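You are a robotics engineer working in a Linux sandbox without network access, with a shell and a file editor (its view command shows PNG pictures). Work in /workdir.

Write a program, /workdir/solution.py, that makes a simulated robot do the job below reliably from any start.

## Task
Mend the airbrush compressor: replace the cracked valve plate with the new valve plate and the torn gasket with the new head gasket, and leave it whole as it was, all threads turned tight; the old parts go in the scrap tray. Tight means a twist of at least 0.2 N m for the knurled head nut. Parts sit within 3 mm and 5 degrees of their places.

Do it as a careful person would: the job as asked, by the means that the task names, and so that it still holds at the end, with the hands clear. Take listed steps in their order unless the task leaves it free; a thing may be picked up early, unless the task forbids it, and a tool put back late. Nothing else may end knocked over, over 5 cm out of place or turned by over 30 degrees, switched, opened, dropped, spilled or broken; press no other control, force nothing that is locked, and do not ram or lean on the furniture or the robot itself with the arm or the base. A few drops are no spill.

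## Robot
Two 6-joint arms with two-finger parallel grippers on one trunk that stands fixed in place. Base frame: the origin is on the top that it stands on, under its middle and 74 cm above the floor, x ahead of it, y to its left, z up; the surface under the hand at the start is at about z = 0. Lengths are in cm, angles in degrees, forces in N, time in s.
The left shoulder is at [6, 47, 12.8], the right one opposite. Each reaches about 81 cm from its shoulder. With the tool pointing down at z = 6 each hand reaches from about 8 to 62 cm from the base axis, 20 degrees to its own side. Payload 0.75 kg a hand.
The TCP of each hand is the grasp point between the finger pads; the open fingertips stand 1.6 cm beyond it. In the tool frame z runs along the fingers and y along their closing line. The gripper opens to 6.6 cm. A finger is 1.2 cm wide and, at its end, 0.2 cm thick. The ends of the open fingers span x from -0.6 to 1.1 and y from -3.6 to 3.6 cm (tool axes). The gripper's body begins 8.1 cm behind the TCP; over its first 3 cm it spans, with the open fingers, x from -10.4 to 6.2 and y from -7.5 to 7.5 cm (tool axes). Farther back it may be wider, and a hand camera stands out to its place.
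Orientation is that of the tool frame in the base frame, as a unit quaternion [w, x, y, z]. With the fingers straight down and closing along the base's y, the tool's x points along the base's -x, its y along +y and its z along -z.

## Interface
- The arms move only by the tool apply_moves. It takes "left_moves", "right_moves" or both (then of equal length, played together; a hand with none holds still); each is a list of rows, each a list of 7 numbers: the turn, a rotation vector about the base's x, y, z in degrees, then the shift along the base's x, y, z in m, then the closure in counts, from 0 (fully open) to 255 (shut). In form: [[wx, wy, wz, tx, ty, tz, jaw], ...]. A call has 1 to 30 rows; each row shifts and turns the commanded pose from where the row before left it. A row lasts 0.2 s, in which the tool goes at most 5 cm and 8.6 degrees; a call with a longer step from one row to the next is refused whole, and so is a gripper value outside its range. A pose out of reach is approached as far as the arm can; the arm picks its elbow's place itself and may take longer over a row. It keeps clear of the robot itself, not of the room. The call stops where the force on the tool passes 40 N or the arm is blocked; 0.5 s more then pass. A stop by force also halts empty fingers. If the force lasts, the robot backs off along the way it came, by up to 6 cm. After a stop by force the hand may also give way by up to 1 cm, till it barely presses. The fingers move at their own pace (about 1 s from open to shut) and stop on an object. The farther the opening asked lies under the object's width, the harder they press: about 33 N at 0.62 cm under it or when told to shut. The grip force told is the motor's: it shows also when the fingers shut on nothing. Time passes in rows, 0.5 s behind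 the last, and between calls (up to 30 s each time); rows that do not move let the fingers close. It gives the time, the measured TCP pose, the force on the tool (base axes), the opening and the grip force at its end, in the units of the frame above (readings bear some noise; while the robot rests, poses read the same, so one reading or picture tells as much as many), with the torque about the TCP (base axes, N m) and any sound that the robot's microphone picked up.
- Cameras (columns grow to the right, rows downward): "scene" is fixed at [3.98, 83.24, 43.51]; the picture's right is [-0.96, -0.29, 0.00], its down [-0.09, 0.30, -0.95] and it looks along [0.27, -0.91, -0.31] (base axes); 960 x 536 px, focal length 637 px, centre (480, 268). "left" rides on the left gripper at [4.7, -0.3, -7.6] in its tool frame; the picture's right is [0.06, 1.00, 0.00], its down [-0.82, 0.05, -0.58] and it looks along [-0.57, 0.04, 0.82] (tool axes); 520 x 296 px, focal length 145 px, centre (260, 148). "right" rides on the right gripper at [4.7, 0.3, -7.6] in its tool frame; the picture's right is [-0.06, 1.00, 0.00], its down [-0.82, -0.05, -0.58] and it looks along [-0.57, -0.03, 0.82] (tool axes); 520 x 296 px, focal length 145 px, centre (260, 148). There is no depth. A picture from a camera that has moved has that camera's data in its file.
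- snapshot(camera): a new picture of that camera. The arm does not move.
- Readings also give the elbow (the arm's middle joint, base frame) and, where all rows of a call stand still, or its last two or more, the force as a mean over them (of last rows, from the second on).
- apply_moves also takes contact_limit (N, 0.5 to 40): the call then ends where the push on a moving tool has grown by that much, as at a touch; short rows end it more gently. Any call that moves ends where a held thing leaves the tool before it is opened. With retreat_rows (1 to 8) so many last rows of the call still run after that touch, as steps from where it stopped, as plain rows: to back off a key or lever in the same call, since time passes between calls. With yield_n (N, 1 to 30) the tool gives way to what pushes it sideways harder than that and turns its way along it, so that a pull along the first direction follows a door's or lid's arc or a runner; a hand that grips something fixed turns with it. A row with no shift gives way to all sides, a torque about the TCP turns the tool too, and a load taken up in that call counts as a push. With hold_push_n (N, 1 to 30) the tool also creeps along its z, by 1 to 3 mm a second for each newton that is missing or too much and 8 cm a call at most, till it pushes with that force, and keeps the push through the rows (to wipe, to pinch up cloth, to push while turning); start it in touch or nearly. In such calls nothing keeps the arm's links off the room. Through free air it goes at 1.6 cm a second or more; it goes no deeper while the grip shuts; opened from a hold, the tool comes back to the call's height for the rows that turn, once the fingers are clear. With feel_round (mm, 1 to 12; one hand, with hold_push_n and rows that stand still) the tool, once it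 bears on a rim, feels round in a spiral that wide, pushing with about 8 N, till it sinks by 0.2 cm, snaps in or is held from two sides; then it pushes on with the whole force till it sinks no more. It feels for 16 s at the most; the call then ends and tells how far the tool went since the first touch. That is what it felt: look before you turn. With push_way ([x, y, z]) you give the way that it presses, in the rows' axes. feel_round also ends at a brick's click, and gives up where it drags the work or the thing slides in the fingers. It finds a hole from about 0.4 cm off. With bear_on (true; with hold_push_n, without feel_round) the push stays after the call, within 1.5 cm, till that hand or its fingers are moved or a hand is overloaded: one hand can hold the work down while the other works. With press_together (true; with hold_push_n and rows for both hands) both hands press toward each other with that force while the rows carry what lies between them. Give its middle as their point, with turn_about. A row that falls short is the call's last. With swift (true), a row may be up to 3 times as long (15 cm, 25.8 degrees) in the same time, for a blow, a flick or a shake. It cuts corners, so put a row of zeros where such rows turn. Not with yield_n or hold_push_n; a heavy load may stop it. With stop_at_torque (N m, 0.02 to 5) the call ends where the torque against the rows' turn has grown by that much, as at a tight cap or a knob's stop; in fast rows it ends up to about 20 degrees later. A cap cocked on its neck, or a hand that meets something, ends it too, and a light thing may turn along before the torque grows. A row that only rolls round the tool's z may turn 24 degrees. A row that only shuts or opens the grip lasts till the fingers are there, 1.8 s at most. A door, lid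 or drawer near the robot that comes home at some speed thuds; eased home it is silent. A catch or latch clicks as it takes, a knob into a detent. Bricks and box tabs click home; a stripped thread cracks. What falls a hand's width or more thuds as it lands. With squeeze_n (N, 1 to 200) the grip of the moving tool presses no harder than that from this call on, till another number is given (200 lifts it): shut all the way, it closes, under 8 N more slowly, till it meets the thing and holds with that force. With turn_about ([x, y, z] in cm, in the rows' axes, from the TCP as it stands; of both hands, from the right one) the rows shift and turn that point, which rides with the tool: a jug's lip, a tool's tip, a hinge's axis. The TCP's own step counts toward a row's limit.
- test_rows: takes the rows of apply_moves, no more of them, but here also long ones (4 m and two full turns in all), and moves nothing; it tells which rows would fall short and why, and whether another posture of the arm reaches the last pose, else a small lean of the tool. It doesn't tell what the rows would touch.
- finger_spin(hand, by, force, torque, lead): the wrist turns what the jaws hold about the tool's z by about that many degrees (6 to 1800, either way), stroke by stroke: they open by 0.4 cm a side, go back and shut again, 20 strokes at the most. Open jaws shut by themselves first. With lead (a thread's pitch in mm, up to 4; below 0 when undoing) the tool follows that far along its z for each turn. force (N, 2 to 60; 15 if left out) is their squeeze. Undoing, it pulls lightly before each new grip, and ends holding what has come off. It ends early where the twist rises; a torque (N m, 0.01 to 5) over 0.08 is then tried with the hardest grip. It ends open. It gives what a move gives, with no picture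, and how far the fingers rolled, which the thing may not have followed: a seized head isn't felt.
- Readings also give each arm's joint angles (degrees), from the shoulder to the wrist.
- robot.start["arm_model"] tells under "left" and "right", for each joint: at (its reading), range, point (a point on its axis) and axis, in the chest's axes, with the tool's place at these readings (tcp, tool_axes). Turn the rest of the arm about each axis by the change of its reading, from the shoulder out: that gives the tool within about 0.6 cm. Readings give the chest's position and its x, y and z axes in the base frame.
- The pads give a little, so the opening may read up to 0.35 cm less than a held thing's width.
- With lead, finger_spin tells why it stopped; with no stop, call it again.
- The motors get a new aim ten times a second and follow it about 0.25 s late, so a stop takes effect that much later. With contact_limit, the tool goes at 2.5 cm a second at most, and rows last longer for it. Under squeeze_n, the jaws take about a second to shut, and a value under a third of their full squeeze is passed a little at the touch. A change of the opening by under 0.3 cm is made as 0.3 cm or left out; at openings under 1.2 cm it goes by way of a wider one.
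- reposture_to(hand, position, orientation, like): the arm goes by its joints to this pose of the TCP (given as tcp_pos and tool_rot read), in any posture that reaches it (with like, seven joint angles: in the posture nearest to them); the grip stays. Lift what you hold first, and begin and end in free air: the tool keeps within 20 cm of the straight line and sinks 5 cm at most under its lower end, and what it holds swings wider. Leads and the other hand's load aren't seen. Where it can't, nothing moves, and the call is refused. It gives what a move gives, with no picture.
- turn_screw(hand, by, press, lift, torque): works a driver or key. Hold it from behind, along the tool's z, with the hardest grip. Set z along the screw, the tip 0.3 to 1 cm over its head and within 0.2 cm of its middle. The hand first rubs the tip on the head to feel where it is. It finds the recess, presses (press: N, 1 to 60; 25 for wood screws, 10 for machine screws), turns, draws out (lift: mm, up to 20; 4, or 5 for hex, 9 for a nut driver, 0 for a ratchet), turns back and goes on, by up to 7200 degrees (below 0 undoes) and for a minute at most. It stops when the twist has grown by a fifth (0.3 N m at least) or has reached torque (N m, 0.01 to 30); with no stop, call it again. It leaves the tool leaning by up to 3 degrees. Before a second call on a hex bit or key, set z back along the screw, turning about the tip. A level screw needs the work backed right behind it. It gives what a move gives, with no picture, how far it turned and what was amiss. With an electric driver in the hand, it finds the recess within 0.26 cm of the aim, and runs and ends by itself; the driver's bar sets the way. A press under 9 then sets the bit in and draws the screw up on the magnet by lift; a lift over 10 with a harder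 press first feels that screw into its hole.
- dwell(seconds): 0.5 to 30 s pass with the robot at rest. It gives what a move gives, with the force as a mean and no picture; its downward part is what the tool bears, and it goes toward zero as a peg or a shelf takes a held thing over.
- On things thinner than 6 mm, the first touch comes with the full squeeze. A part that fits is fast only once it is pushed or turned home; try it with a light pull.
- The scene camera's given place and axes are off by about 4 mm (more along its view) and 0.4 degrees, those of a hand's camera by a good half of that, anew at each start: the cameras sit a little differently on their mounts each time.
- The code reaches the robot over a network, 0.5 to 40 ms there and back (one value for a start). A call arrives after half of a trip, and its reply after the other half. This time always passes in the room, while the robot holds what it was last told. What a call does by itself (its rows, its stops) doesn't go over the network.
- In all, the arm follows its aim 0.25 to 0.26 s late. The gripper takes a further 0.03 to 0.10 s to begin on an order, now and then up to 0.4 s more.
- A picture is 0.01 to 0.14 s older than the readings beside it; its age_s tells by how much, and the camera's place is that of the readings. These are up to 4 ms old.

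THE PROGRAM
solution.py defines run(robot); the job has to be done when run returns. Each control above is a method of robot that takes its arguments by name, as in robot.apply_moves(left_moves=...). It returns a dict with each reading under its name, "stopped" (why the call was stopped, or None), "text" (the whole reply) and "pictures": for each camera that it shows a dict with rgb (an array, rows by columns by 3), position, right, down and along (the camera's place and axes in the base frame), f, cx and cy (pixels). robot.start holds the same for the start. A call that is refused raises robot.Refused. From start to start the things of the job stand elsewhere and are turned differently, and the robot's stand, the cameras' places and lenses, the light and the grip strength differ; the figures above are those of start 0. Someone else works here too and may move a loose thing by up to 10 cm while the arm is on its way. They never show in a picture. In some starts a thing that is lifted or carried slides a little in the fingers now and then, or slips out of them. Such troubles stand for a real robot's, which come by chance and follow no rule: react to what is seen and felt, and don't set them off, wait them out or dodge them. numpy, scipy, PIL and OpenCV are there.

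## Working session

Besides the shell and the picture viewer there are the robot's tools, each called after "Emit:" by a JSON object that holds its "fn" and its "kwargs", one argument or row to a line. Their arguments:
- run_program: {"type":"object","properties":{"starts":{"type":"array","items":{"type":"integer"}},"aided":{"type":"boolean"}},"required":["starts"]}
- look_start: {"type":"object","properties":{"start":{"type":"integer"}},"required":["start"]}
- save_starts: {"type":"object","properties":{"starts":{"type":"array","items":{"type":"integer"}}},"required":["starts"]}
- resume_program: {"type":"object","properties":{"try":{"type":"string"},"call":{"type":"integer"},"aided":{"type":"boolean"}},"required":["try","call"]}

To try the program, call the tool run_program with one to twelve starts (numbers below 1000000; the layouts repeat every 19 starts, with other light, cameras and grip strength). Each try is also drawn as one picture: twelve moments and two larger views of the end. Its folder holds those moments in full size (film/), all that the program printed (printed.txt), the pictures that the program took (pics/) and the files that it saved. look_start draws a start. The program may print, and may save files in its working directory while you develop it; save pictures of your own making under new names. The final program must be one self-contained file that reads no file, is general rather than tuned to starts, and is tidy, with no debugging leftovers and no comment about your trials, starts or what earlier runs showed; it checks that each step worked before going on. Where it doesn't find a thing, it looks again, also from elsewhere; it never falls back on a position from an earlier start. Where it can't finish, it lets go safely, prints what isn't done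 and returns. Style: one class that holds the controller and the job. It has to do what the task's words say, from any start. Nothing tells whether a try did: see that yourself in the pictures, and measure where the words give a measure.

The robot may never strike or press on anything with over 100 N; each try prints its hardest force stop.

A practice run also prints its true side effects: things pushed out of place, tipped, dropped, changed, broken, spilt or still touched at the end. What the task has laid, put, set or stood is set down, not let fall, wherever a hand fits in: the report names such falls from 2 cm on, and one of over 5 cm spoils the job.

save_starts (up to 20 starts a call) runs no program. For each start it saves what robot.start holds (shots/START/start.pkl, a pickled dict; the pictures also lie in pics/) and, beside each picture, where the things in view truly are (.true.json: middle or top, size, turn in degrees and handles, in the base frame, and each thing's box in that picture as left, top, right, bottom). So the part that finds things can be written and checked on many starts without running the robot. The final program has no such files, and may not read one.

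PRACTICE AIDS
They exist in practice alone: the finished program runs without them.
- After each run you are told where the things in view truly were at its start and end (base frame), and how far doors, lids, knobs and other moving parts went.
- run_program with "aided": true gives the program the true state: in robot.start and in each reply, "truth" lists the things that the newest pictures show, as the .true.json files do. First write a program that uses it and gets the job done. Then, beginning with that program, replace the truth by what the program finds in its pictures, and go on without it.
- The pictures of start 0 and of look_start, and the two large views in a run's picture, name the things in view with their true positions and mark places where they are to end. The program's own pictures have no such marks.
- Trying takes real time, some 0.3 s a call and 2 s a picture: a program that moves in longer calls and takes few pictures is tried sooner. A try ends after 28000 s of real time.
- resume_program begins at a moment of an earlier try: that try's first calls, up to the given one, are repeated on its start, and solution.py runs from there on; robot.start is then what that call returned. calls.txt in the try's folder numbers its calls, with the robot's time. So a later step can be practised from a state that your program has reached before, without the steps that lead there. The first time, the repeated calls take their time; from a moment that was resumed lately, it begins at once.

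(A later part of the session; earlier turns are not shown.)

Emit:
{"fn": "run_program", "kwargs": {
  "starts": [40,41,42,43,45,47],
  "aided": true
}}

```text
start 40: the program ran to its end; ended at 2888 s after 1664 calls; force stops 1, the hardest at 56 N; side effects: none; picture: runs/025_start40/film.png
truly, at the start (base frame, cm): airbrush compressor middle [24.9, 0.1, 9.5], turned -126.0 degrees; valve plate middle [28.2, 25.5, 2.0], turned -84.0 degrees; head gasket middle [37.7, 26.4, 1.9], turned -84.0 degrees; cylinder head middle [26.2, -0.7, 14.2], turned -126.0 degrees; head cover middle [26.2, -0.7, 15.9], turned -126.0 degrees; spacer sleeve middle [28.0, 1.8, 16.9], turned -126.0 degrees; spacer sleeve middle [24.4, -3.2, 16.9], turned -126.0 degrees; knurled head nut middle [28.0, 1.8, 18.1], turned -126.0 degrees; knurled head nut middle [24.4, -3.2, 18.1], turned -126.0 degrees; cracked valve plate middle [26.2, -0.7, 12.2], turned -126.0 degrees; torn gasket middle [26.2, -0.7, 12.8], turned -126.0 degrees; scrap tray inside top [30.9, -28.5, 0.4], turned -78.0 degrees; scrap tray middle [30.9, -28.5, 1.3], turned -78.0 degrees; spares board middle [33.0, 26.0, 0.8], turned -84.0 degrees; compressor leaflet middle [61.1, -2.1, 13.3], turned -92.0 degrees
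truly, at the end (base frame, cm): airbrush compressor middle [24.9, 0.1, 9.5], turned -126.0 degrees; valve plate middle [6.4, 24.4, 2.5], turned -20.0 degrees; head gasket middle [37.7, 26.4, 1.9], turned -84.0 degrees; cylinder head middle [16.1, 26.2, 1.1], turned 129.0 degrees; head cover middle [7.6, -25.0, 0.6], turned -125.0 degrees; spacer sleeve middle [11.6, 17.1, 0.6], turned -146.0 degrees; spacer sleeve middle [7.4, -16.2, 0.6], turned 25.0 degrees; knurled head nut middle [19.5, 17.2, 0.7], turned 176.0 degrees; cracked valve plate middle [34.2, -27.9, 0.8], turned -78.0 degrees; torn gasket middle [27.6, -29.5, 0.7], turned 102.0 degrees; scrap tray inside top [30.9, -28.5, 0.4], turned -78.0 degrees; spares board middle [33.0, 26.0, 0.8], turned -84.0 degrees
GONE valve plate False
END 1664 last step 9 gone []

start 41: the program ran to its end; ended at 911 s after 753 calls; force stops 0; side effects: none; picture: runs/025_start41/film.png
truly, at the start (base frame, cm): airbrush compressor middle [26.2, 1.9, 9.5], turned -78.0 degrees; valve plate middle [22.2, 25.9, 2.0], turned -86.0 degrees; head gasket middle [31.7, 26.6, 1.9], turned -86.0 degrees; cylinder head middle [27.7, 2.3, 14.2], turned -78.0 degrees; head cover middle [27.7, 2.3, 15.9], turned -78.0 degrees; spacer sleeve middle [27.1, 5.3, 16.9], turned -78.0 degrees; spacer sleeve middle [28.4, -0.8, 16.9], turned -78.0 degrees; knurled head nut middle [27.1, 5.3, 18.1], turned -78.0 degrees; knurled head nut middle [28.4, -0.8, 18.1], turned -78.0 degrees; cracked valve plate middle [27.7, 2.3, 12.2], turned -78.0 degrees; torn gasket middle [27.7, 2.3, 12.8], turned -78.0 degrees; scrap tray inside top [25.5, -28.1, 0.4], turned -82.0 degrees; spares board middle [27.0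, 26.2, 0.8], turned -86.0 degrees; scrap tray middle [25.5, -28.1, 1.3], turned -82.0 degrees; compressor leaflet middle [56.7, -2.3, 13.3], turned -94.0 degrees
truly, at the end (base frame, cm): airbrush compressor middle [26.2, 1.9, 9.5], turned -78.0 degrees; valve plate middle [27.7, 2.2, 12.2], turned -78.0 degrees; head gasket middle [27.8, 2.2, 12.9], turned -78.0 degrees; cylinder head middle [36.1, 3.8, 1.1], turned -70.0 degrees; head cover middle [6.4, 21.3, 0.6], turned -78.0 degrees; spacer sleeve middle [12.3, 24.3, 0.6], turned -95.0 degrees; spacer sleeve middle [7.7, -16.1, 0.6], turned -26.0 degrees; knurled head nut middle [12.4, 16.9, 0.7], turned -112.0 degrees; knurled head nut middle [15.1, -16.3, 0.7], turned -5.0 degrees; cracked valve plate middle [21.8, -28.6, 0.8], turned 97.0 degrees; torn gasket middle [28.3, -27.9, 0.7], turned 97.0 degrees; scrap tray inside top [25.0, -28.2, 0.4], turned -82.0 degrees; compressor leaflet middle [56.7, -2.3, 13.3], turned -94.0 degrees; polishing cloth middle [28.8, -52.4, 1.7], its own corners [[29.7, -53.3, 0.1], [34.2, -43.8, 0.1], [31.4, -45.2, 3.4], [21.4, -65.6, 0.1]], 26% lying open; scrap tray middle [25.0, -28.2, 1.3], turned -82.0 degrees; spares board middle [26.8, 26.3, 0.8], turned -86.0 degrees
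GONE cylinder head False
END 753 last step 11 gone []

start 42: the program ran to its end; ended at 5267 s after 5554 calls; force stops 0; side effects: none; picture: runs/025_start42/film.png
truly, at the start (base frame, cm): airbrush compressor middle [37.6, -6.1, 9.5], turned -96.0 degrees; valve plate middle [28.2, 21.4, 2.0], turned -103.0 degrees; head gasket middle [37.5, 19.3, 1.9], turned -103.0 degrees; cylinder head middle [39.1, -6.3, 14.2], turned -96.0 degrees; head cover middle [39.1, -6.3, 15.9], turned -96.0 degrees; spacer sleeve middle [39.4, -3.2, 16.9], turned -96.0 degrees; spacer sleeve middle [38.7, -9.4, 16.9], turned -96.0 degrees; knurled head nut middle [39.4, -3.2, 18.1], turned -96.0 degrees; knurled head nut middle [38.7, -9.4, 18.1], turned -96.0 degrees; cracked valve plate middle [39.1, -6.3, 12.2], turned -96.0 degrees; torn gasket middle [39.1, -6.3, 12.8], turned -96.0 degrees; scrap tray inside top [29.7, -32.2, 0.4], turned -94.0 degrees; scrap tray middle [29.7, -32.2, 1.3], turned -94.0 degrees; spares board middle [32.9, 20.4, 0.8], turned -103.0 degrees
truly, at the end (base frame, cm): airbrush compressor middle [37.4, -6.1, 9.5], turned -96.0 degrees; valve plate middle [38.8, -6.3, 12.2], turned -96.0 degrees; head gasket middle [38.8, -6.3, 12.8], turned -96.0 degrees; cylinder head middle [38.8, -6.3, 14.2], turned -96.0 degrees; head cover middle [39.0, -6.3, 15.9], turned -96.0 degrees; spacer sleeve middle [39.2, -3.2, 16.9], turned -104.0 degrees; spacer sleeve middle [38.5, -9.2, 16.9], turned -25.0 degrees; knurled head nut middle [39.2, -3.2, 18.1], turned 85.0 degrees; knurled head nut middle [38.6, -9.3, 18.1], turned -3.0 degrees; cracked valve plate middle [32.6, -32.4, 0.8], turned -94.0 degrees; torn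 gasket middle [26.1, -31.9, 0.7], turned -94.0 degrees; scrap tray inside top [29.2, -32.1, 0.4], turned -94.0 degrees; compressor leaflet middle [62.1, -4.2, 13.3], turned -89.0 degrees; scrap tray middle [29.2, -32.1, 1.3], turned -94.0 degrees; spares board middle [32.6, 20.6, 0.8], turned -102.0 degrees
GONE second nut False
END 5554 last step 16 gone []

start 43: the program ran to its end; ended at 1573 s after 1336 calls; force stops 0; side effects: none; picture: runs/025_start43/film.png
truly, at the start (base frame, cm): airbrush compressor middle [30.3, 2.8, 9.5], turned -125.0 degrees; valve plate middle [29.3, 27.1, 2.0], turned -85.0 degrees; head gasket middle [38.9, 27.9, 1.9], turned -85.0 degrees; cylinder head middle [31.5, 1.9, 14.2], turned -125.0 degrees; head cover middle [31.5, 1.9, 15.9], turned -125.0 degrees; knurled head nut middle [33.3, 4.4, 18.1], turned -125.0 degrees; knurled head nut middle [29.7, -0.6, 18.1], turned -125.0 degrees; cracked valve plate middle [31.5, 1.9, 12.2], turned -125.0 degrees; torn gasket middle [31.5, 1.9, 12.8], turned -125.0 degrees; scrap tray inside top [34.9, -29.4, 0.4], turned -101.0 degrees; spares board middle [34.1, 27.5, 0.8], turned -85.0 degrees; scrap tray middle [34.9, -29.4, 1.3], turned -101.0 degrees; compressor leaflet middle [62.0, 1.7, 13.3], turned -90.0 degrees
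truly, at the end (base frame, cm): airbrush compressor middle [30.3, 2.8, 9.5], turned -125.0 degrees; valve plate middle [31.5, 2.0, 12.2], turned -125.0 degrees; head gasket middle [31.5, 2.0, 12.8], turned -125.0 degrees; cylinder head middle [31.5, 2.0, 14.2], turned -125.0 degrees; head cover middle [31.5, 2.0, 15.9], turned -125.0 degrees; spacer sleeve middle [29.7, -0.6, 16.9], turned -90.0 degrees; knurled head nut middle [33.3, 4.4, 18.1], turned 103.0 degrees; knurled head nut middle [29.7, -0.6, 18.1], turned -140.0 degrees; cracked valve plate middle [37.5, -29.9, 0.8], turned -102.0 degrees; torn gasket middle [31.3, -28.7, 0.7], turned -102.0 degrees; scrap tray inside top [34.6, -29.4, 0.4], turned -102.0 degrees; polishing cloth middle [33.8, -52.4, 1.7], its own corners [[34.7, -53.3, 0.1], [39.2, -43.8, 0.1], [36.4, -45.2, 3.4], [26.4, -65.6, 0.1]], 26% lying open; scrap tray middle [34.6, -29.4, 1.3], turned -102.0 degrees; spares board middle [33.9, 27.6, 0.8], turned -85.0 degrees
END 1336 last step 16 gone []

start 45: the program ran to its end; ended at 1962 s after 1677 calls; force stops 0; side effects: none; picture: runs/025_start45/film.png
truly, at the start (base frame, cm): airbrush compressor middle [29.6, 7.9, 9.5], turned -133.0 degrees; valve plate middle [27.8, 36.3, 2.0], turned -91.0 degrees; head gasket middle [37.4, 36.2, 1.9], turned -91.0 degrees; cylinder head middle [30.7, 6.9, 14.2], turned -133.0 degrees; head cover middle [30.7, 6.9, 15.9], turned -133.0 degrees; spacer sleeve middle [32.8, 9.2, 16.9], turned -133.0 degrees; spacer sleeve middle [28.6, 4.6, 16.9], turned -133.0 degrees; knurled head nut middle [32.8, 9.2, 18.1], turned -133.0 degrees; knurled head nut middle [28.6, 4.6, 18.1], turned -133.0 degrees; cracked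 valve plate middle [30.7, 6.9, 12.2], turned -133.0 degrees; torn gasket middle [30.7, 6.9, 12.8], turned -133.0 degrees; scrap tray inside top [31.4, -17.5, 0.4], turned -85.0 degrees; polishing cloth middle [33.8, -42.4, 1.7], its own corners [[34.6, -43.3, 0.1], [39.1, -33.9, 0.1], [36.4, -35.2, 3.4], [26.4, -55.6, 0.1]], 26% lying open; spares board middle [32.6, 36.3, 0.8], turned -91.0 degrees; folded t-shirt middle [14.1, -70.3, 3.1], turned -89.0 degrees; compressor leaflet middle [60.9, 11.1, 13.3], turned -89.0 degrees
truly, at the end (base frame, cm): airbrush compressor middle [29.6, 7.9, 9.5], turned -133.0 degrees; valve plate middle [30.7, 7.0, 12.2], turned -133.0 degrees; head gasket middle [30.7, 7.0, 12.8], turned -133.0 degrees; cylinder head middle [30.7, 7.0, 14.2], turned -133.0 degrees; head cover middle [30.7, 7.0, 15.9], turned -133.0 degrees; spacer sleeve middle [32.8, 9.3, 16.9], turned 144.0 degrees; spacer sleeve middle [28.6, 4.7, 16.9], turned -163.0 degrees; knurled head nut middle [32.8, 9.2, 18.1], turned 114.0 degrees; knurled head nut middle [28.6, 4.6, 18.1], turned 96.0 degrees; cracked valve plate middle [34.2, -17.4, 0.8], turned -85.0 degrees; torn gasket middle [27.6, -17.9, 0.7], turned -85.0 degrees; scrap tray inside top [30.9, -17.6, 0.4], turned -85.0 degrees; polishing cloth middle [33.8, -42.4, 1.7], its own corners [[34.6, -43.3, 0.1], [39.1, -33.9, 0.1], [36.4, -35.2, 3.4], [26.4, -55.6, 0.1]], 26% lying open; spares board middle [32.4, 36.4, 0.8], turned -91.0 degrees; scrap tray middle [30.9, -17.6, 1.3], turned -85.0 degrees; folded t-shirt middle [14.1, -70.3, 3.1], turned -89.0 degrees
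END 1677 last step 16 gone []

start 47: the program ran to its end; ended at 1826 s after 1574 calls; force stops 0; side effects: none; picture: runs/025_start47/film.png
truly, at the start (base frame, cm): airbrush compressor middle [26.3, 4.9, 9.5], turned -63.0 degrees; valve plate middle [29.1, 30.1, 2.0], turned -91.0 degrees; head gasket middle [38.7, 29.9, 1.9], turned -91.0 degrees; cylinder head middle [27.7, 5.6, 14.2], turned -63.0 degrees; head cover middle [27.7, 5.6, 15.9], turned -63.0 degrees; knurled head nut middle [26.3, 8.4, 18.1], turned -63.0 degrees; knurled head nut middle [29.1, 2.9, 18.1], turned -63.0 degrees; cracked valve plate middle [27.7, 5.6, 12.2], turned -63.0 degrees; torn gasket middle [27.7, 5.6, 12.8], turned -63.0 degrees; scrap tray inside top [33.8, -24.6, 0.4], turned -79.0 degrees; spares board middle [33.9, 30.0, 0.8], turned -91.0 degrees; scrap tray middle [33.8, -24.6, 1.3], turned -79.0 degrees; compressor leaflet middle [62.3, 3.4, 13.3], turned -90.0 degrees
truly, at the end (base frame, cm): airbrush compressor middle [26.4, 5.0, 9.5], turned -63.0 degrees; valve plate middle [27.6, 5.6, 12.2], turned -63.0 degrees; head gasket middle [27.6, 5.7, 12.8], turned -63.0 degrees; cylinder head middle [27.7, 5.7, 14.2], turned -63.0 degrees; head cover middle [27.7, 5.7, 15.9], turned -63.0 degrees; knurled head nut middle [26.3, 8.4, 18.1], turned 37.0 degrees; knurled head nut middle [29.1, 2.9, 18.1], turned 136.0 degrees; cracked valve plate middle [30.1, -25.9, 0.8], turned 100.0 degrees; torn gasket middle [36.8, -24.4, 0.7], turned 101.0 degrees; scrap tray inside top [34.0, -24.7, 0.4], turned -80.0 degrees; polishing cloth middle [33.8, -47.4, 1.7], its own corners [[34.6, -48.3, 0.1], [39.1, -38.9, 0.1], [36.4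, -40.2, 3.4], [26.4, -60.6, 0.1]], 26% lying open; spares board middle [33.5, 30.2, 0.8], turned -91.0 degrees; scrap tray middle [34.0, -24.7, 1.3], turned -80.0 degrees; folded t-shirt middle [14.1, -75.3, 3.1], turned -89.0 degrees; folded t-shirt middle [14.9, -74.8, 1.0], turned -91.0 degrees
END 1574 last step 16 gone []
```

```bash
cd /workdir/w; for s in 40 41 42 43 45 47; do echo "=== $s"; grep -E "^DROP|identify|^>> (Once|Giv)|REGRI|GONE|^REPLY" ../runs/025_start$s/trace.txt | grep -v "heard: thud'\]$" | cut -c1-200; done
```

```text
=== 40
>> Once more: the first sleeve has slipped out of the fingers.
>> Once more: the second sleeve has slipped out of the fingers.
DROP 298 298 second sleeve | home from [ 3.29 -0.02 19.49] to [ 3.44 -0.28 16.9 ] tilt 0 yaw -137.0 [24.3, -3.3, 16.9]
>> Once more: the cylinder head has slipped out of the fingers.
DROP 408 408 cylinder head | home from [ 0.2  -0.04 16.17] to [ 0.13 -0.28 14.2 ] tilt 0 yaw -126.0 [26.1, -0.7, 14.2]
>> Once more: the cylinder head has slipped out of the fingers.
  identify 450 cylinder head False 0.15 guess [26.22 -0.6  19.  ]
  identify 450 cylinder head False 0.37 guess [26.22 -0.6  13.1 ]
  identify 465 cylinder head True 0.62 guess [ 7.99 10.6   0.  ] astray tilt 7 axis 65 ERR [ 0.09 -0.05 -0.17] true [8.0, 10.6, 1.1] yaw 129.0 tilt 0
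>> Once more: the torn gasket has slipped out of the fingers.
DROP 556 556 torn gasket | UNSEEN from [ 7.03  5.91 20.53]
  identify 562 torn gasket False 0.19 guess [26.25 -0.7  19.  ]
  identify 562 torn gasket False 0.32 guess [26.25 -0.7  12.6 ]
  identify 575 torn gasket True 0.67 guess [ 41.33 -14.08   0.  ] table tilt 0 axis 76 
>> Once more: the valve plate has slipped out of the fingers.
DROP 700 700 valve plate | ODD from [-0.32 -0.11 21.31] to [ -8.7 -30.8   2.5] tilt 90 yaw -20.0 [6.4, 24.4, 2.5]
  identify 708 valve plate False 0.21 guess [26.29 -0.69 19.  ]
  identify 708 valve plate False 0.00 guess [26.29 -0.69 11.8 ]
  identify 721 valve plate True 0.48 guess [ 53.06 -18.27   0.  ] astray tilt 20 axis -4 ERR [ 46.96 -40.67  -2.76] true [6.4, 24.4, 2.5] yaw -20.0 tilt 90
>> Once more: the valve plate is not seen.
  identify 736 valve plate False 0.25 guess [59.66 -6.79  0.  ]
  identify 742 valve plate False 0.33 guess [ 57.51 -13.7    0.  ]
  identify 748 valve plate False 0.00 guess [77.58 -6.38  0.  ]
  identify 754 valve plate False 0.00 guess [ 77.58 -15.13   0.  ]
  identify 760 valve plate False 0.22 guess [ 68.34 -12.87   0.  ]
  identify 768 valve plate False 0.20 guess [58.81  8.66  0.  ]
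  identify 783 valve plate False 0.05 guess [ 69.11 -17.83   0.  ]
  identify 789 valve plate False 0.41 guess [ 57.44 -16.99   0.  ]
  identify 795 valve plate False 0.04 guess [69.11 -4.91  0.  ]
REPLY 805 None ["left hand out of reach, approached as far as the arm can: row 18 (row 18: the arm would meet the robot's body; short by 0.4 cm and 1.0 degrees)"]
REPLY 807 None ["left hand out of reach, approached as far as the arm can: row 7 (row 7: the arm would meet the robot's body; short by 0.1 cm and 6.0 degrees)"]
REPLY 808 None ["left hand out of reach, approached as far as the arm can: row 1 (row 1: the arm would meet the robot's body; short by 0.3 cm and 8.0 degrees)"]
REPLY 810 None ["left hand out of reach, approached as far as the arm can: row 12 (row 12: the arm would meet the robot's body; short by 0.1 cm and 7.0 degrees)"]
REPLY 811 None ["left hand out of reach, approached as far as the arm can: row 1 (row 1: the arm would meet the robot's body; short by 0.4 cm and 8.0 degrees)"]
  identify 812 valve plate False 0.13 guess [1.53 0.29 0.  ]
  identify 819 valve plate False 0.11 guess [68.69 19.22  0.  ]
  identify 825 valve plate False 0.09 guess [68.35  8.13  0.  ]
  identify 841 valve plate False 0.19 guess [ -9.3  -39.09   0.  ]
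REPLY 842 None ['right hand out of reach, approached as far as the arm can: row 9 (row 9: joint 1 at its end (1 is at the shoulder); short by 0.6 cm and 3.0 degrees)']
>> Once more: the right arm did not arrive (out of reach).
  identify 855 valve plate False 0.31 guess [59.84 -6.69  0.  ]
  identify 861 valve plate False 0.00 guess [74.84 -4.61  0.  ]
  identify 867 valve plate False 0.29 guess [ 57.36 -14.12   0.  ]
  identify 873 valve plate False 0.00 guess [ 76.92 -15.44   0.  ]
  identify 881 valve plate False 0.33 guess [57.36  9.21  0.  ]
  identify 896 valve plate False 0.14 guess [ 67.23 -11.3    0.  ]
  identify 902 valve plate False 0.11 guess [ 69.12 -17.38   0.  ]
  identify 908 valve plate False 0.04 guess [69.12 -4.46  0.  ]
REPLY 920 None ["left hand out of reach, approached as far as the arm can: row 3 (row 3: the arm would meet the robot's body; short by 0.1 cm and 6.0 degrees)"]
REPLY 921 None ["left hand out of reach, approached as far as the arm can: row 1 (row 1: the arm would meet the robot's body; short by 0.1 cm and 8.0 degrees)"]
REPLY 923 None ["left hand out of reach, approached as far as the arm can: row 7 (row 7: the arm would meet the robot's body; short by 0.1 cm and 5.0 degrees)"]
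REPLY 924 None ["left hand out of reach, approached as far as the arm can: row 1 (row 1: the arm would meet the robot's body; short by 0.2 cm and 8.0 degrees)"]
  identify 925 valve plate False 0.13 guess [1.64 0.54 0.  ]
  identify 932 valve plate False 0.12 guess [68.68 19.12  0.  ]
  identify 938 valve plate False 0.09 guess [68.35  8.15  0.  ]
  identify 954 valve plate False 0.21 guess [ -9.31 -39.09   0.  ]
REPLY 955 None ['right hand out of reach, approached as far as the arm can: row 9 (row 9: joint 1 at its end (1 is at the shoulder); short by 0.6 cm and 3.0 degrees)']
>> Once more: the right arm did not arrive (out of reach).
  identify 968 valve plate False 0.27 guess [59.5 -7.   0. ]
  identify 974 valve plate False 0.31 guess [ 57.36 -14.39   0.  ]
  identify 980 valve plate False 0.00 guess [74.92 -4.5   0.  ]
  identify 986 valve plate False 0.00 guess [ 77.   -15.34   0.  ]
  identify 994 valve plate False 0.37 guess [59.7  18.19  0.  ]
  identify 1009 valve plate False 0.14 guess [ 67.56 -11.3    0.  ]
  identify 1015 valve plate False 0.10 guess [ 69.06 -17.43   0.  ]
  identify 1021 valve plate False 0.04 guess [69.06 -4.51  0.  ]
REPLY 1031 None ["left hand out of reach, approached as far as the arm can: row 18 (row 18: the arm would meet the robot's body; short by 0.4 cm and 1.0 degrees)"]
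REPLY 1033 None ["left hand out of reach, approached as far as the arm can: row 7 (row 7: the arm would meet the robot's body; short by 0.1 cm and 6.0 degrees)"]
REPLY 1034 None ["left hand out of reach, approached as far as the arm can: row 1 (row 1: the arm would meet the robot's body; short by 0.2 cm and 7.0 degrees)"]
REPLY 1036 None ["left hand out of reach, approached as far as the arm can: row 11 (row 11: the arm would meet the robot's body; short by 0.1 cm and 7.0 degrees)"]
REPLY 1037 None ["left hand out of reach, approached as far as the arm can: row 1 (row 1: the arm would meet the robot's body; short by 0.4 cm and 8.0 degrees)"]
  identify 1038 valve plate False 0.13 guess [1.58 0.21 0.  ]
  identify 1045 valve plate False 0.25 guess [68.66 19.15  0.  ]
  identify 1051 valve plate False 0.09 guess [68.38  8.04  0.  ]
  identify 1057 valve plate False 0.25 guess [57.41  8.73  0.  ]
  identify 1073 valve plate False 0.21 guess [ -8.93 -39.18   0.  ]
REPLY 1074 None ['right hand out of reach, approached as far as the arm can: row 9 (row 9: joint 1 at its end (1 is at the shoulder); short by 0.5 cm and 3.0 degrees)']
>> Once more: the right arm did not arrive (out of reach).
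  identify 1089 valve plate False 0.30 guess [59.64 18.22  0.  ]
  identify 1097 valve plate False 0.29 guess [59.78 -6.62  0.  ]
  identify 1103 valve plate False 0.30 guess [ 57.75 -13.99   0.  ]
  identify 1109 valve plate False 0.00 guess [76.86 -6.2   0.  ]
  identify 1115 valve plate False 0.00 guess [ 76.86 -14.95   0.  ]
  identify 1121 valve plate False 0.34 guess [ 57.28 -17.04   0.  ]
  identify 1134 valve plate False 0.14 guess [ 67.18 -12.11   0.  ]
  identify 1140 valve plate False 0.12 guess [ 69.31 -17.26   0.  ]
  identify 1146 valve plate False 0.04 guess [69.31 -4.76  0.  ]
REPLY 1156 None ["left hand out of reach, approached as far as the arm can: row 18 (row 18: the arm would meet the robot's body; short by 0.4 cm and 1.0 degrees)"]
REPLY 1158 stopped in row 7 (left hand): the force on the tool passed its limit at 56 N (the readings are from after the stop) (hand on the robot's body); the commanded pose is now the measured one ["
>> Once more: the left arm did not arrive (stopped in row 7 (left hand): the force on the tool passed its limit at 56 N (the readings are from after the stop) (hand on the robot's body); the commanded
  identify 1173 valve plate False 0.44 guess [ 57.26 -14.85   0.  ]
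  identify 1179 valve plate False 0.27 guess [59.94 -6.38  0.  ]
  identify 1185 valve plate False 0.00 guess [75.36 -3.88  0.  ]
  identify 1191 valve plate False 0.00 guess [ 77.44 -14.71   0.  ]
  identify 1197 valve plate False 0.24 guess [ 75.59 -55.68   0.  ]
  identify 1210 valve plate False 0.19 guess [ 67.63 -12.83   0.  ]
  identify 1216 valve plate False 0.16 guess [ 69.08 -16.85   0.  ]
  identify 1222 valve plate False 0.26 guess [57.83 -8.52  0.  ]
  identify 1228 valve plate False 0.04 guess [69.08 -4.35  0.  ]
REPLY 1242 None ["left hand out of reach, approached as far as the arm can: row 8 (row 8: the arm would meet the robot's body; short by 0.0 cm and 3.0 degrees)"]
REPLY 1243 None ["left hand out of reach, approached as far as the arm can: row 1 (row 1: the arm would meet the robot's body; short by 0.1 cm and 8.0 degrees)"]
  identify 1244 valve plate False 0.13 guess [1.64 0.3  0.  ]
  identify 1253 valve plate False 0.19 guess [ 58.88 -11.79   0.  ]
  identify 1261 valve plate False 0.12 guess [68.72 19.25  0.  ]
  identify 1267 valve plate False 0.10 guess [68.46  8.21  0.  ]
  identify 1283 valve plate False 0.21 guess [ -9.67 -39.12   0.  ]
  identify 1289 valve plate False 0.00 guess [-17.58  -9.95   0.  ]
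REPLY 1290 None ['right hand out of reach, approached as far as the arm can: row 20 (row 20: joint 1 at its end (1 is at the shoulder); short by 1.5 cm and 5.0 degrees)']
>> Once more: the right arm did not arrive (out of reach).
  identify 1303 valve plate False 0.28 guess [59.79 -6.59  0.  ]
  identify 1309 valve plate False 0.00 guess [77.29 -5.75  0.  ]
  identify 1315 valve plate False 0.29 guess [ 57.43 -13.51   0.  ]
  identify 1321 valve plate False 0.00 guess [ 77.29 -14.09   0.  ]
  identify 1327 valve plate False 0.40 guess [ 56.88 -16.59   0.  ]
  identify 1333 valve plate False 0.21 guess [ 68.27 -12.68   0.  ]
  identify 1346 valve plate False 0.08 guess [ 69.13 -16.06   0.  ]
  identify 1352 valve plate False 0.26 guess [57.46 -8.56  0.  ]
  identify 1358 valve plate False 0.06 guess [70.8  -5.23  0.  ]
REPLY 1372 None ["left hand out of reach, approached as far as the arm can: row 9 (row 9: the arm would meet the robot's body; short by 0.0 cm and 5.0 degrees)"]
REPLY 1373 None ["left hand out of reach, approached as far as the arm can: row 1 (row 1: the arm would meet the robot's body; short by 0.0 cm and 8.0 degrees)"]
  identify 1374 valve plate False 0.12 guess [1.63 0.22 0.  ]
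  identify 1381 valve plate False 0.16 guess [68.76 19.19  0.  ]
  identify 1387 valve plate False 0.10 guess [68.45  8.11  0.  ]
  identify 1393 valve plate False 0.32 guess [57.51  8.77  0.  ]
  identify 1409 valve plate False 0.21 guess [ -9.35 -38.72   0.  ]
REPLY 1410 None ['right hand out of reach, approached as far as the arm can: row 9 (row 9: joint 1 at its end (1 is at the shoulder); short by 0.5 cm and 2.0 degrees)']
>> Once more: the right arm did not arrive (out of reach).
  identify 1423 valve plate False 0.29 guess [59.73 -6.59  0.  ]
  identify 1429 valve plate False 0.30 guess [ 57.57 -13.88   0.  ]
  identify 1435 valve plate False 0.00 guess [76.81 -6.17  0.  ]
  identify 1443 valve plate False 0.30 guess [57.15  9.03  0.  ]
  identify 1449 valve plate False 0.27 guess [59.55 18.23  0.  ]
  identify 1457 valve plate False 0.00 guess [ 76.81 -15.34   0.  ]
  identify 1470 valve plate False 0.18 guess [ 67.15 -12.51   0.  ]
  identify 1476 valve plate False 0.13 guess [ 69.3  -17.23   0.  ]
  identify 1482 valve plate False 0.08 guess [69.3  -5.15  0.  ]
REPLY 1494 None ["left hand out of reach, approached as far as the arm can: row 7 (row 7: the arm would meet the robot's body; short by 0.1 cm and 6.0 degrees)"]
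REPLY 1495 None ["left hand out of reach, approached as far as the arm can: row 1 (row 1: the arm would meet the robot's body; short by 0.1 cm and 7.0 degrees)"]
REPLY 1497 None ["left hand out of reach, approached as far as the arm can: row 11 (row 11: the arm would meet the robot's body; short by 0.0 cm and 4.0 degrees)"]
REPLY 1498 None ["left hand out of reach, approached as far as the arm can: row 1 (row 1: the arm would meet the robot's body; short by 0.1 cm and 7.0 degrees)"]
  identify 1499 valve plate False 0.12 guess [1.61 0.25 0.  ]
  identify 1506 valve plate False 0.11 guess [68.75 19.16  0.  ]
  identify 1512 valve plate False 0.09 guess [68.41  8.56  0.  ]
  identify 1520 valve plate False 0.15 guess [66.75 -3.52  0.  ]
  identify 1534 valve plate False 0.21 guess [ -8.85 -38.77   0.  ]
REPLY 1535 None ['right hand out of reach, approached as far as the arm can: row 10 (row 10: joint 1 at its end (1 is at the shoulder); short by 1.1 cm and 6.0 degrees)']
>> Once more: the right arm did not arrive (out of reach).
  identify 1548 valve plate False 0.27 guess [59.87 -6.73  0.  ]
  identify 1554 valve plate False 0.30 guess [ 57.43 -14.13   0.  ]
  identify 1560 valve plate False 0.00 guess [76.95 -6.31  0.  ]
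  identify 1566 valve plate False 0.00 guess [ 76.95 -15.06   0.  ]
  identify 1574 valve plate False 0.30 guess [59.71 18.06  0.  ]
  identify 1580 valve plate False 0.23 guess [57.43  8.37  0.  ]
  identify 1595 valve plate False 0.12 guess [ 67.24 -11.19   0.  ]
  identify 1601 valve plate False 0.12 guess [ 69.09 -16.92   0.  ]
  identify 1607 valve plate False 0.05 guess [71.17 -5.67  0.  ]
REPLY 1619 None ["left hand out of reach, approached as far as the arm can: row 3 (row 3: the arm would meet the robot's body; short by 0.1 cm and 6.0 degrees)"]
REPLY 1620 None ["left hand out of reach, approached as far as the arm can: row 4 (row 4: the arm would meet the robot's body; short by 0.1 cm and 6.0 degrees)"]
REPLY 1622 None ["left hand out of reach, approached as far as the arm can: row 11 (row 11: the arm would meet the robot's body; short by 0.0 cm and 7.0 degrees)"]
REPLY 1623 None ["left hand out of reach, approached as far as the arm can: row 1 (row 1: the arm would meet the robot's body; short by 0.1 cm and 7.0 degrees)"]
  identify 1624 valve plate False 0.13 guess [1.6  0.27 0.  ]
  identify 1631 valve plate False 0.24 guess [68.73 19.18  0.  ]
  identify 1639 valve plate False 0.17 guess [66.7  -3.54  0.  ]
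  identify 1647 valve plate False 0.07 guess [68.36  8.54  0.  ]
  identify 1663 valve plate False 0.21 guess [ -9.29 -39.12   0.  ]
REPLY 1664 None ['right hand out of reach, approached as far as the arm can: row 9 (row 9: joint 1 at its end (1 is at the shoulder); short by 0.6 cm and 3.0 degrees)']
>> Once more: the right arm did not arrive (out of reach).
GONE valve plate False
=== 41
>> Once more: the cylinder head has slipped out of the fingers.
DROP 374 374 cylinder head | home from [-6.93  1.31 20.55] to [ 0.24  0.21 14.2 ] tilt 0 yaw -77.0 [27.7, 2.2, 14.2]
>> Once more: the cracked plate has slipped out of the fingers.
DROP 521 521 cracked plate | home from [-0.15 -0.22 17.05] to [ 0.15  0.02 12.2 ] tilt 0 yaw -78.0 [27.6, 2.3, 12.2]
>> Once more: the cylinder head has slipped out of the fingers.
DROP 734 734 cylinder head | plain from [ 0.08 -0.01 20.73] to [0.6  8.71 1.1 ] tilt 0 yaw -70.0 [36.1, 3.8, 1.1]
  identify 740 cylinder head False 0.26 guess [27.47  2.47 19.  ]
  identify 740 cylinder head False 0.39 guess [27.47  2.47 13.1 ]
  identify 753 cylinder head True 0.85 guess [36.03  4.06  0.  ] table tilt 3 axis 132 ERR [ 0.03 -0.2   0.01] true [36.1, 3.8, 1.1] yaw -70.0 tilt 0
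>> Giving up: neither hand can bring the cylinder head to its place.
GONE cylinder head False
=== 42
>> Once more: the first nut has slipped out of the fingers.
DROP 109 109 first nut | home from [-3.12 -0.06 20.53] to [-2.86  0.46 18.7 ] tilt 0 yaw -99.0 [39.3, -3.2, 18.7]
REPLY 132 stopped in row 18 (right hand): the held thing left the tool; the commanded pose is now the measured one []
>> Once more: the right hand did not finish its turn (stopped in row 18 (right hand): the held thing left the tool; the commanded pose is now the measured one).
>> Once more: the first nut has slipped out of the fingers.
>> Once more: the head cover has slipped out of the fingers.
DROP 417 417 head cover | ODD from [ 14.99 -22.36   7.97] to [ 12.53 -18.87   1.3 ] tilt 16 yaw -91.0 [18.6, -16.7, 1.3]
  identify 430 head cover True 0.76 guess [ 18.3  -16.44   0.  ] astray tilt 16 axis -1 ERR [-0.08  0.04  0.03] true [18.6, -16.7, 1.3] yaw -91.0 tilt 16
>> Once more: the cylinder head has slipped out of the fingers.
DROP 500 500 cylinder head | home from [-0.07 -0.12 18.12] to [ 0.25  0.47 14.2 ] tilt 0 yaw -96.0 [39.0, -6.3, 14.2]
>> Once more: the cracked plate has slipped out of the fingers.
DROP 639 639 cracked plate | home from [-0.06 -0.01 20.27] to [ 0.24  0.47 12.2 ] tilt 0 yaw -96.0 [39.0, -6.3, 12.2]
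>> Once more: the second sleeve has slipped out of the fingers.
DROP 1115 1115 second sleeve | ODD from [ 3.01  0.14 20.93] to [ 12.38 -19.6    0.7 ] tilt 90 yaw 78.0 [17.8, -16.6, 0.7]
  identify 1121 second sleeve False 0.27 guess [38.18 -9.19 19.  ]
  identify 1121 second sleeve False 0.20 guess [38.18 -9.19 16.3 ]
  identify 1134 second sleeve True 0.41 guess [ 17.23 -16.72   0.  ] astray tilt 90 axis -7 ERR [ 0.05 -0.09  0.1 ] true [17.8, -16.6, 0.7] yaw 78.0 tilt 90
>> Once more: the second sleeve has been left to topple.
  identify 1188 second sleeve True 0.69 guess [ 13.27 -23.56   0.  ] table tilt 0 axis 0 ERR [ 0.06 -0.03  0.  ] true [13.6, -23.5, 0.6] yaw -27.0 tilt 0
>> Once more: the first nut has slipped out of the fingers.
DROP 1287 1287 first nut | plain from [ 11.53 -15.16   1.18] to [ 11.51 -14.76   0.7 ] tilt 0 yaw 107.0 [22.7, -16.2, 0.7]
  identify 1300 first nut True 0.55 guess [ 22.29 -16.27   0.  ] table tilt 0 axis 0 ERR [-0.18 -0.04 -0.05] true [22.7, -16.2, 0.7] yaw 107.0 tilt 0
>> Once more: the second nut has slipped out of the fingers.
DROP 1567 1567 second nut | plain from [ 12.49 -22.66   1.31] to [ 12.99 -22.64   0.7 ] tilt 0 yaw -78.0 [14.8, -16.9, 0.7]
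  identify 1580 second nut True 0.58 guess [ 14.51 -16.83   0.  ] table tilt 0 axis 0 ERR [-0.25  0.14 -0.05] true [14.8, -16.9, 0.7] yaw -78.0 tilt 0
REPLY 1601 stopped in row 8 (right hand): the held thing left the tool; the commanded pose is now the measured one []
>> Once more: the second nut has slipped out of the fingers.
  identify 1615 second nut True 0.55 guess [ 12.78 -29.15   0.  ] astray tilt 90 axis 166 ERR [-0.28  0.13  0.1 ] true [12.9, -29.3, 1.2] yaw -102.0 tilt 90
>> Once more: the second nut has been left to topple.
  identify 1669 second nut True 0.59 guess [ 22.69 -15.4    0.  ] table tilt 0 axis 0 ERR [-0.13  0.05 -0.05] true [23.1, -15.5, 0.7] yaw -142.0 tilt 180
>> Once more: the second nut does not get tight.
>> Once more: the second nut does not get tight.
>> Once more: the second nut does not get tight.
>> Once more: the second nut does not get tight.
>> Once more: the second nut does not get tight.
>> Once more: the second nut does not get tight.
>> Once more: the second nut does not get tight.
GONE second nut False
=== 43
>> Once more: the second sleeve has slipped out of the fingers.
DROP 280 280 second sleeve | ODD from [ 3.22  0.06 20.49] to [17.99 -6.13  0.7 ] tilt 90 yaw 148.0 [15.9, -8.9, 0.7]
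  identify 286 second sleeve False 0.26 guess [29.43 -0.15 19.  ]
  identify 286 second sleeve False 0.05 guess [29.43 -0.15 16.3 ]
  identify 299 second sleeve True 0.43 guess [15.58 -8.66  0.  ] astray tilt 90 axis 144 ERR [0.04 0.17 0.1 ] true [15.9, -8.9, 0.7] yaw 148.0 tilt 90
>> Once more: the second sleeve is not seen.
  identify 314 second sleeve True 0.47 guess [15.7  -8.53  0.  ] astray tilt 90 axis 49 ERR [-0.1   0.15  0.1 ] true [15.9, -8.9, 0.7] yaw 148.0 tilt 90
>> Once more: the second sleeve has been left to topple.
  identify 372 second sleeve True 0.74 guess [ 13.01 -15.63   0.  ] table tilt 0 axis 0 ERR [-0.15 -0.08 -0.  ] true [13.5, -16.0, 0.6] yaw -37.0 tilt 180
>> Once more: the first sleeve has slipped out of the fingers.
DROP 856 856 first sleeve | home from [-3.05  0.02 20.73] to [-2.92  0.48 16.9 ] tilt 0 yaw -136.0 [33.3, 4.5, 16.9]
>> Once more: the second sleeve has slipped out of the fingers.
DROP 889 889 second sleeve | ODD from [ 3.1  -0.03 20.46] to [ 3.32  0.43 16.9 ] tilt 180 yaw -90.0 [29.7, -0.6, 16.9]
=== 45
>> Once more: the second sleeve has slipped out of the fingers.
DROP 267 267 second sleeve | plain from [ -6.8  -18.65   6.35] to [ -7.9  -22.21   0.6 ] tilt 0 yaw -155.0 [19.1, 27.6, 0.6]
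  identify 280 second sleeve True 0.71 guess [18.46 27.42  0.  ] table tilt 0 axis 0 ERR [0.12 0.08 0.  ] true [19.1, 27.6, 0.6] yaw -155.0 tilt 0
>> Once more: the cylinder head has slipped out of the fingers.
DROP 355 355 cylinder head | home from [-0.14  0.03 21.23] to [-0.53  0.3  14.2 ] tilt 0 yaw -133.0 [30.8, 7.0, 14.2]
>> Once more: the cracked plate has moved.
>> Once more: the cracked plate has slipped out of the fingers.
DROP 620 620 cracked plate | plain from [21.6  -7.86  1.38] to [21.62 -7.66  0.4 ] tilt 0 yaw -156.0 [10.0, -4.0, 0.4]
  identify 633 cracked plate True 0.74 guess [ 9.55 -4.1   0.  ] table tilt 1 axis 131 ERR [-0.06  0.05  0.12] true [10.0, -4.0, 0.4] yaw -156.0 tilt 0
>> Once more: the valve plate has slipped out of the fingers.
DROP 704 704 valve plate | ODD from [-0.23 -0.28 21.16] to [ -3.17 -15.64   1.1 ] tilt 163 yaw -155.0 [20.8, 19.7, 1.1]
  identify 710 valve plate False 0.22 guess [30.23  6.82 19.  ]
  identify 710 valve plate False 0.12 guess [30.23  6.82 11.8 ]
  identify 723 valve plate True 0.57 guess [19.99 19.67  0.  ] astray tilt 17 axis 115 ERR [0.03 0.04 0.19] true [20.8, 19.7, 1.1] yaw -155.0 tilt 163
>> Once more: the cylinder head has slipped out of the fingers.
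DROP 924 924 cylinder head | ODD from [ 0.19 -0.01 20.67] to [ 0.12  0.2  20.1 ] tilt 0 yaw -133.0 [30.3, 6.6, 20.1]
  identify 930 cylinder head True 0.79 guess [30.23  6.82 19.  ] astray tilt 0 axis -43 ERR [-0.02 -0.05 -0.05] true [30.3, 6.6, 20.1] yaw -133.0 tilt 0
=== 47
>> Once more: the torn gasket has slipped out of the fingers.
DROP 428 428 torn gasket | ODD from [-0.14  0.02 17.61] to [-0.22 -0.8  12.9 ] tilt 0 yaw -63.0 [27.6, 5.6, 12.9]
>> Once more: the cracked plate has slipped out of the fingers.
DROP 571 571 cracked plate | home from [-0.07 -0.09 16.69] to [-0.18 -0.71 12.2 ] tilt 0 yaw -63.0 [27.7, 5.6, 12.2]
>> Once more: the valve plate has slipped out of the fingers.
DROP 708 708 valve plate | home from [ 0.06 -0.02 20.37] to [-0.15 -0.61 12.2 ] tilt 0 yaw -63.0 [27.8, 5.6, 12.2]
>> Once more: the cylinder head has slipped out of the fingers.
DROP 796 796 cylinder head | plain from [-13.68 -14.69   1.66] to [-14.25 -15.97   1.1 ] tilt 0 yaw -63.0 [7.6, 10.8, 1.1]
  identify 809 cylinder head True 0.86 guess [ 8.23 10.39  0.  ] table tilt 3 axis 39 ERR [-0.05 -0.21 -0.07] true [7.6, 10.8, 1.1] yaw -63.0 tilt 0
>> Once more: the head cover has slipped out of the fingers.
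DROP 926 926 head cover | ODD from [-0.08 -0.12 21.15] to [-0.44 -0.77 19.6 ] tilt 0 yaw -63.0 [27.5, 5.8, 19.6]
  identify 932 head cover True 0.70 guess [28.38  5.78 19.  ] astray tilt 0 axis 143 ERR [ 0.04 -0.13 -0.17] true [27.5, 5.8, 19.6] yaw -63.0 tilt 0
```

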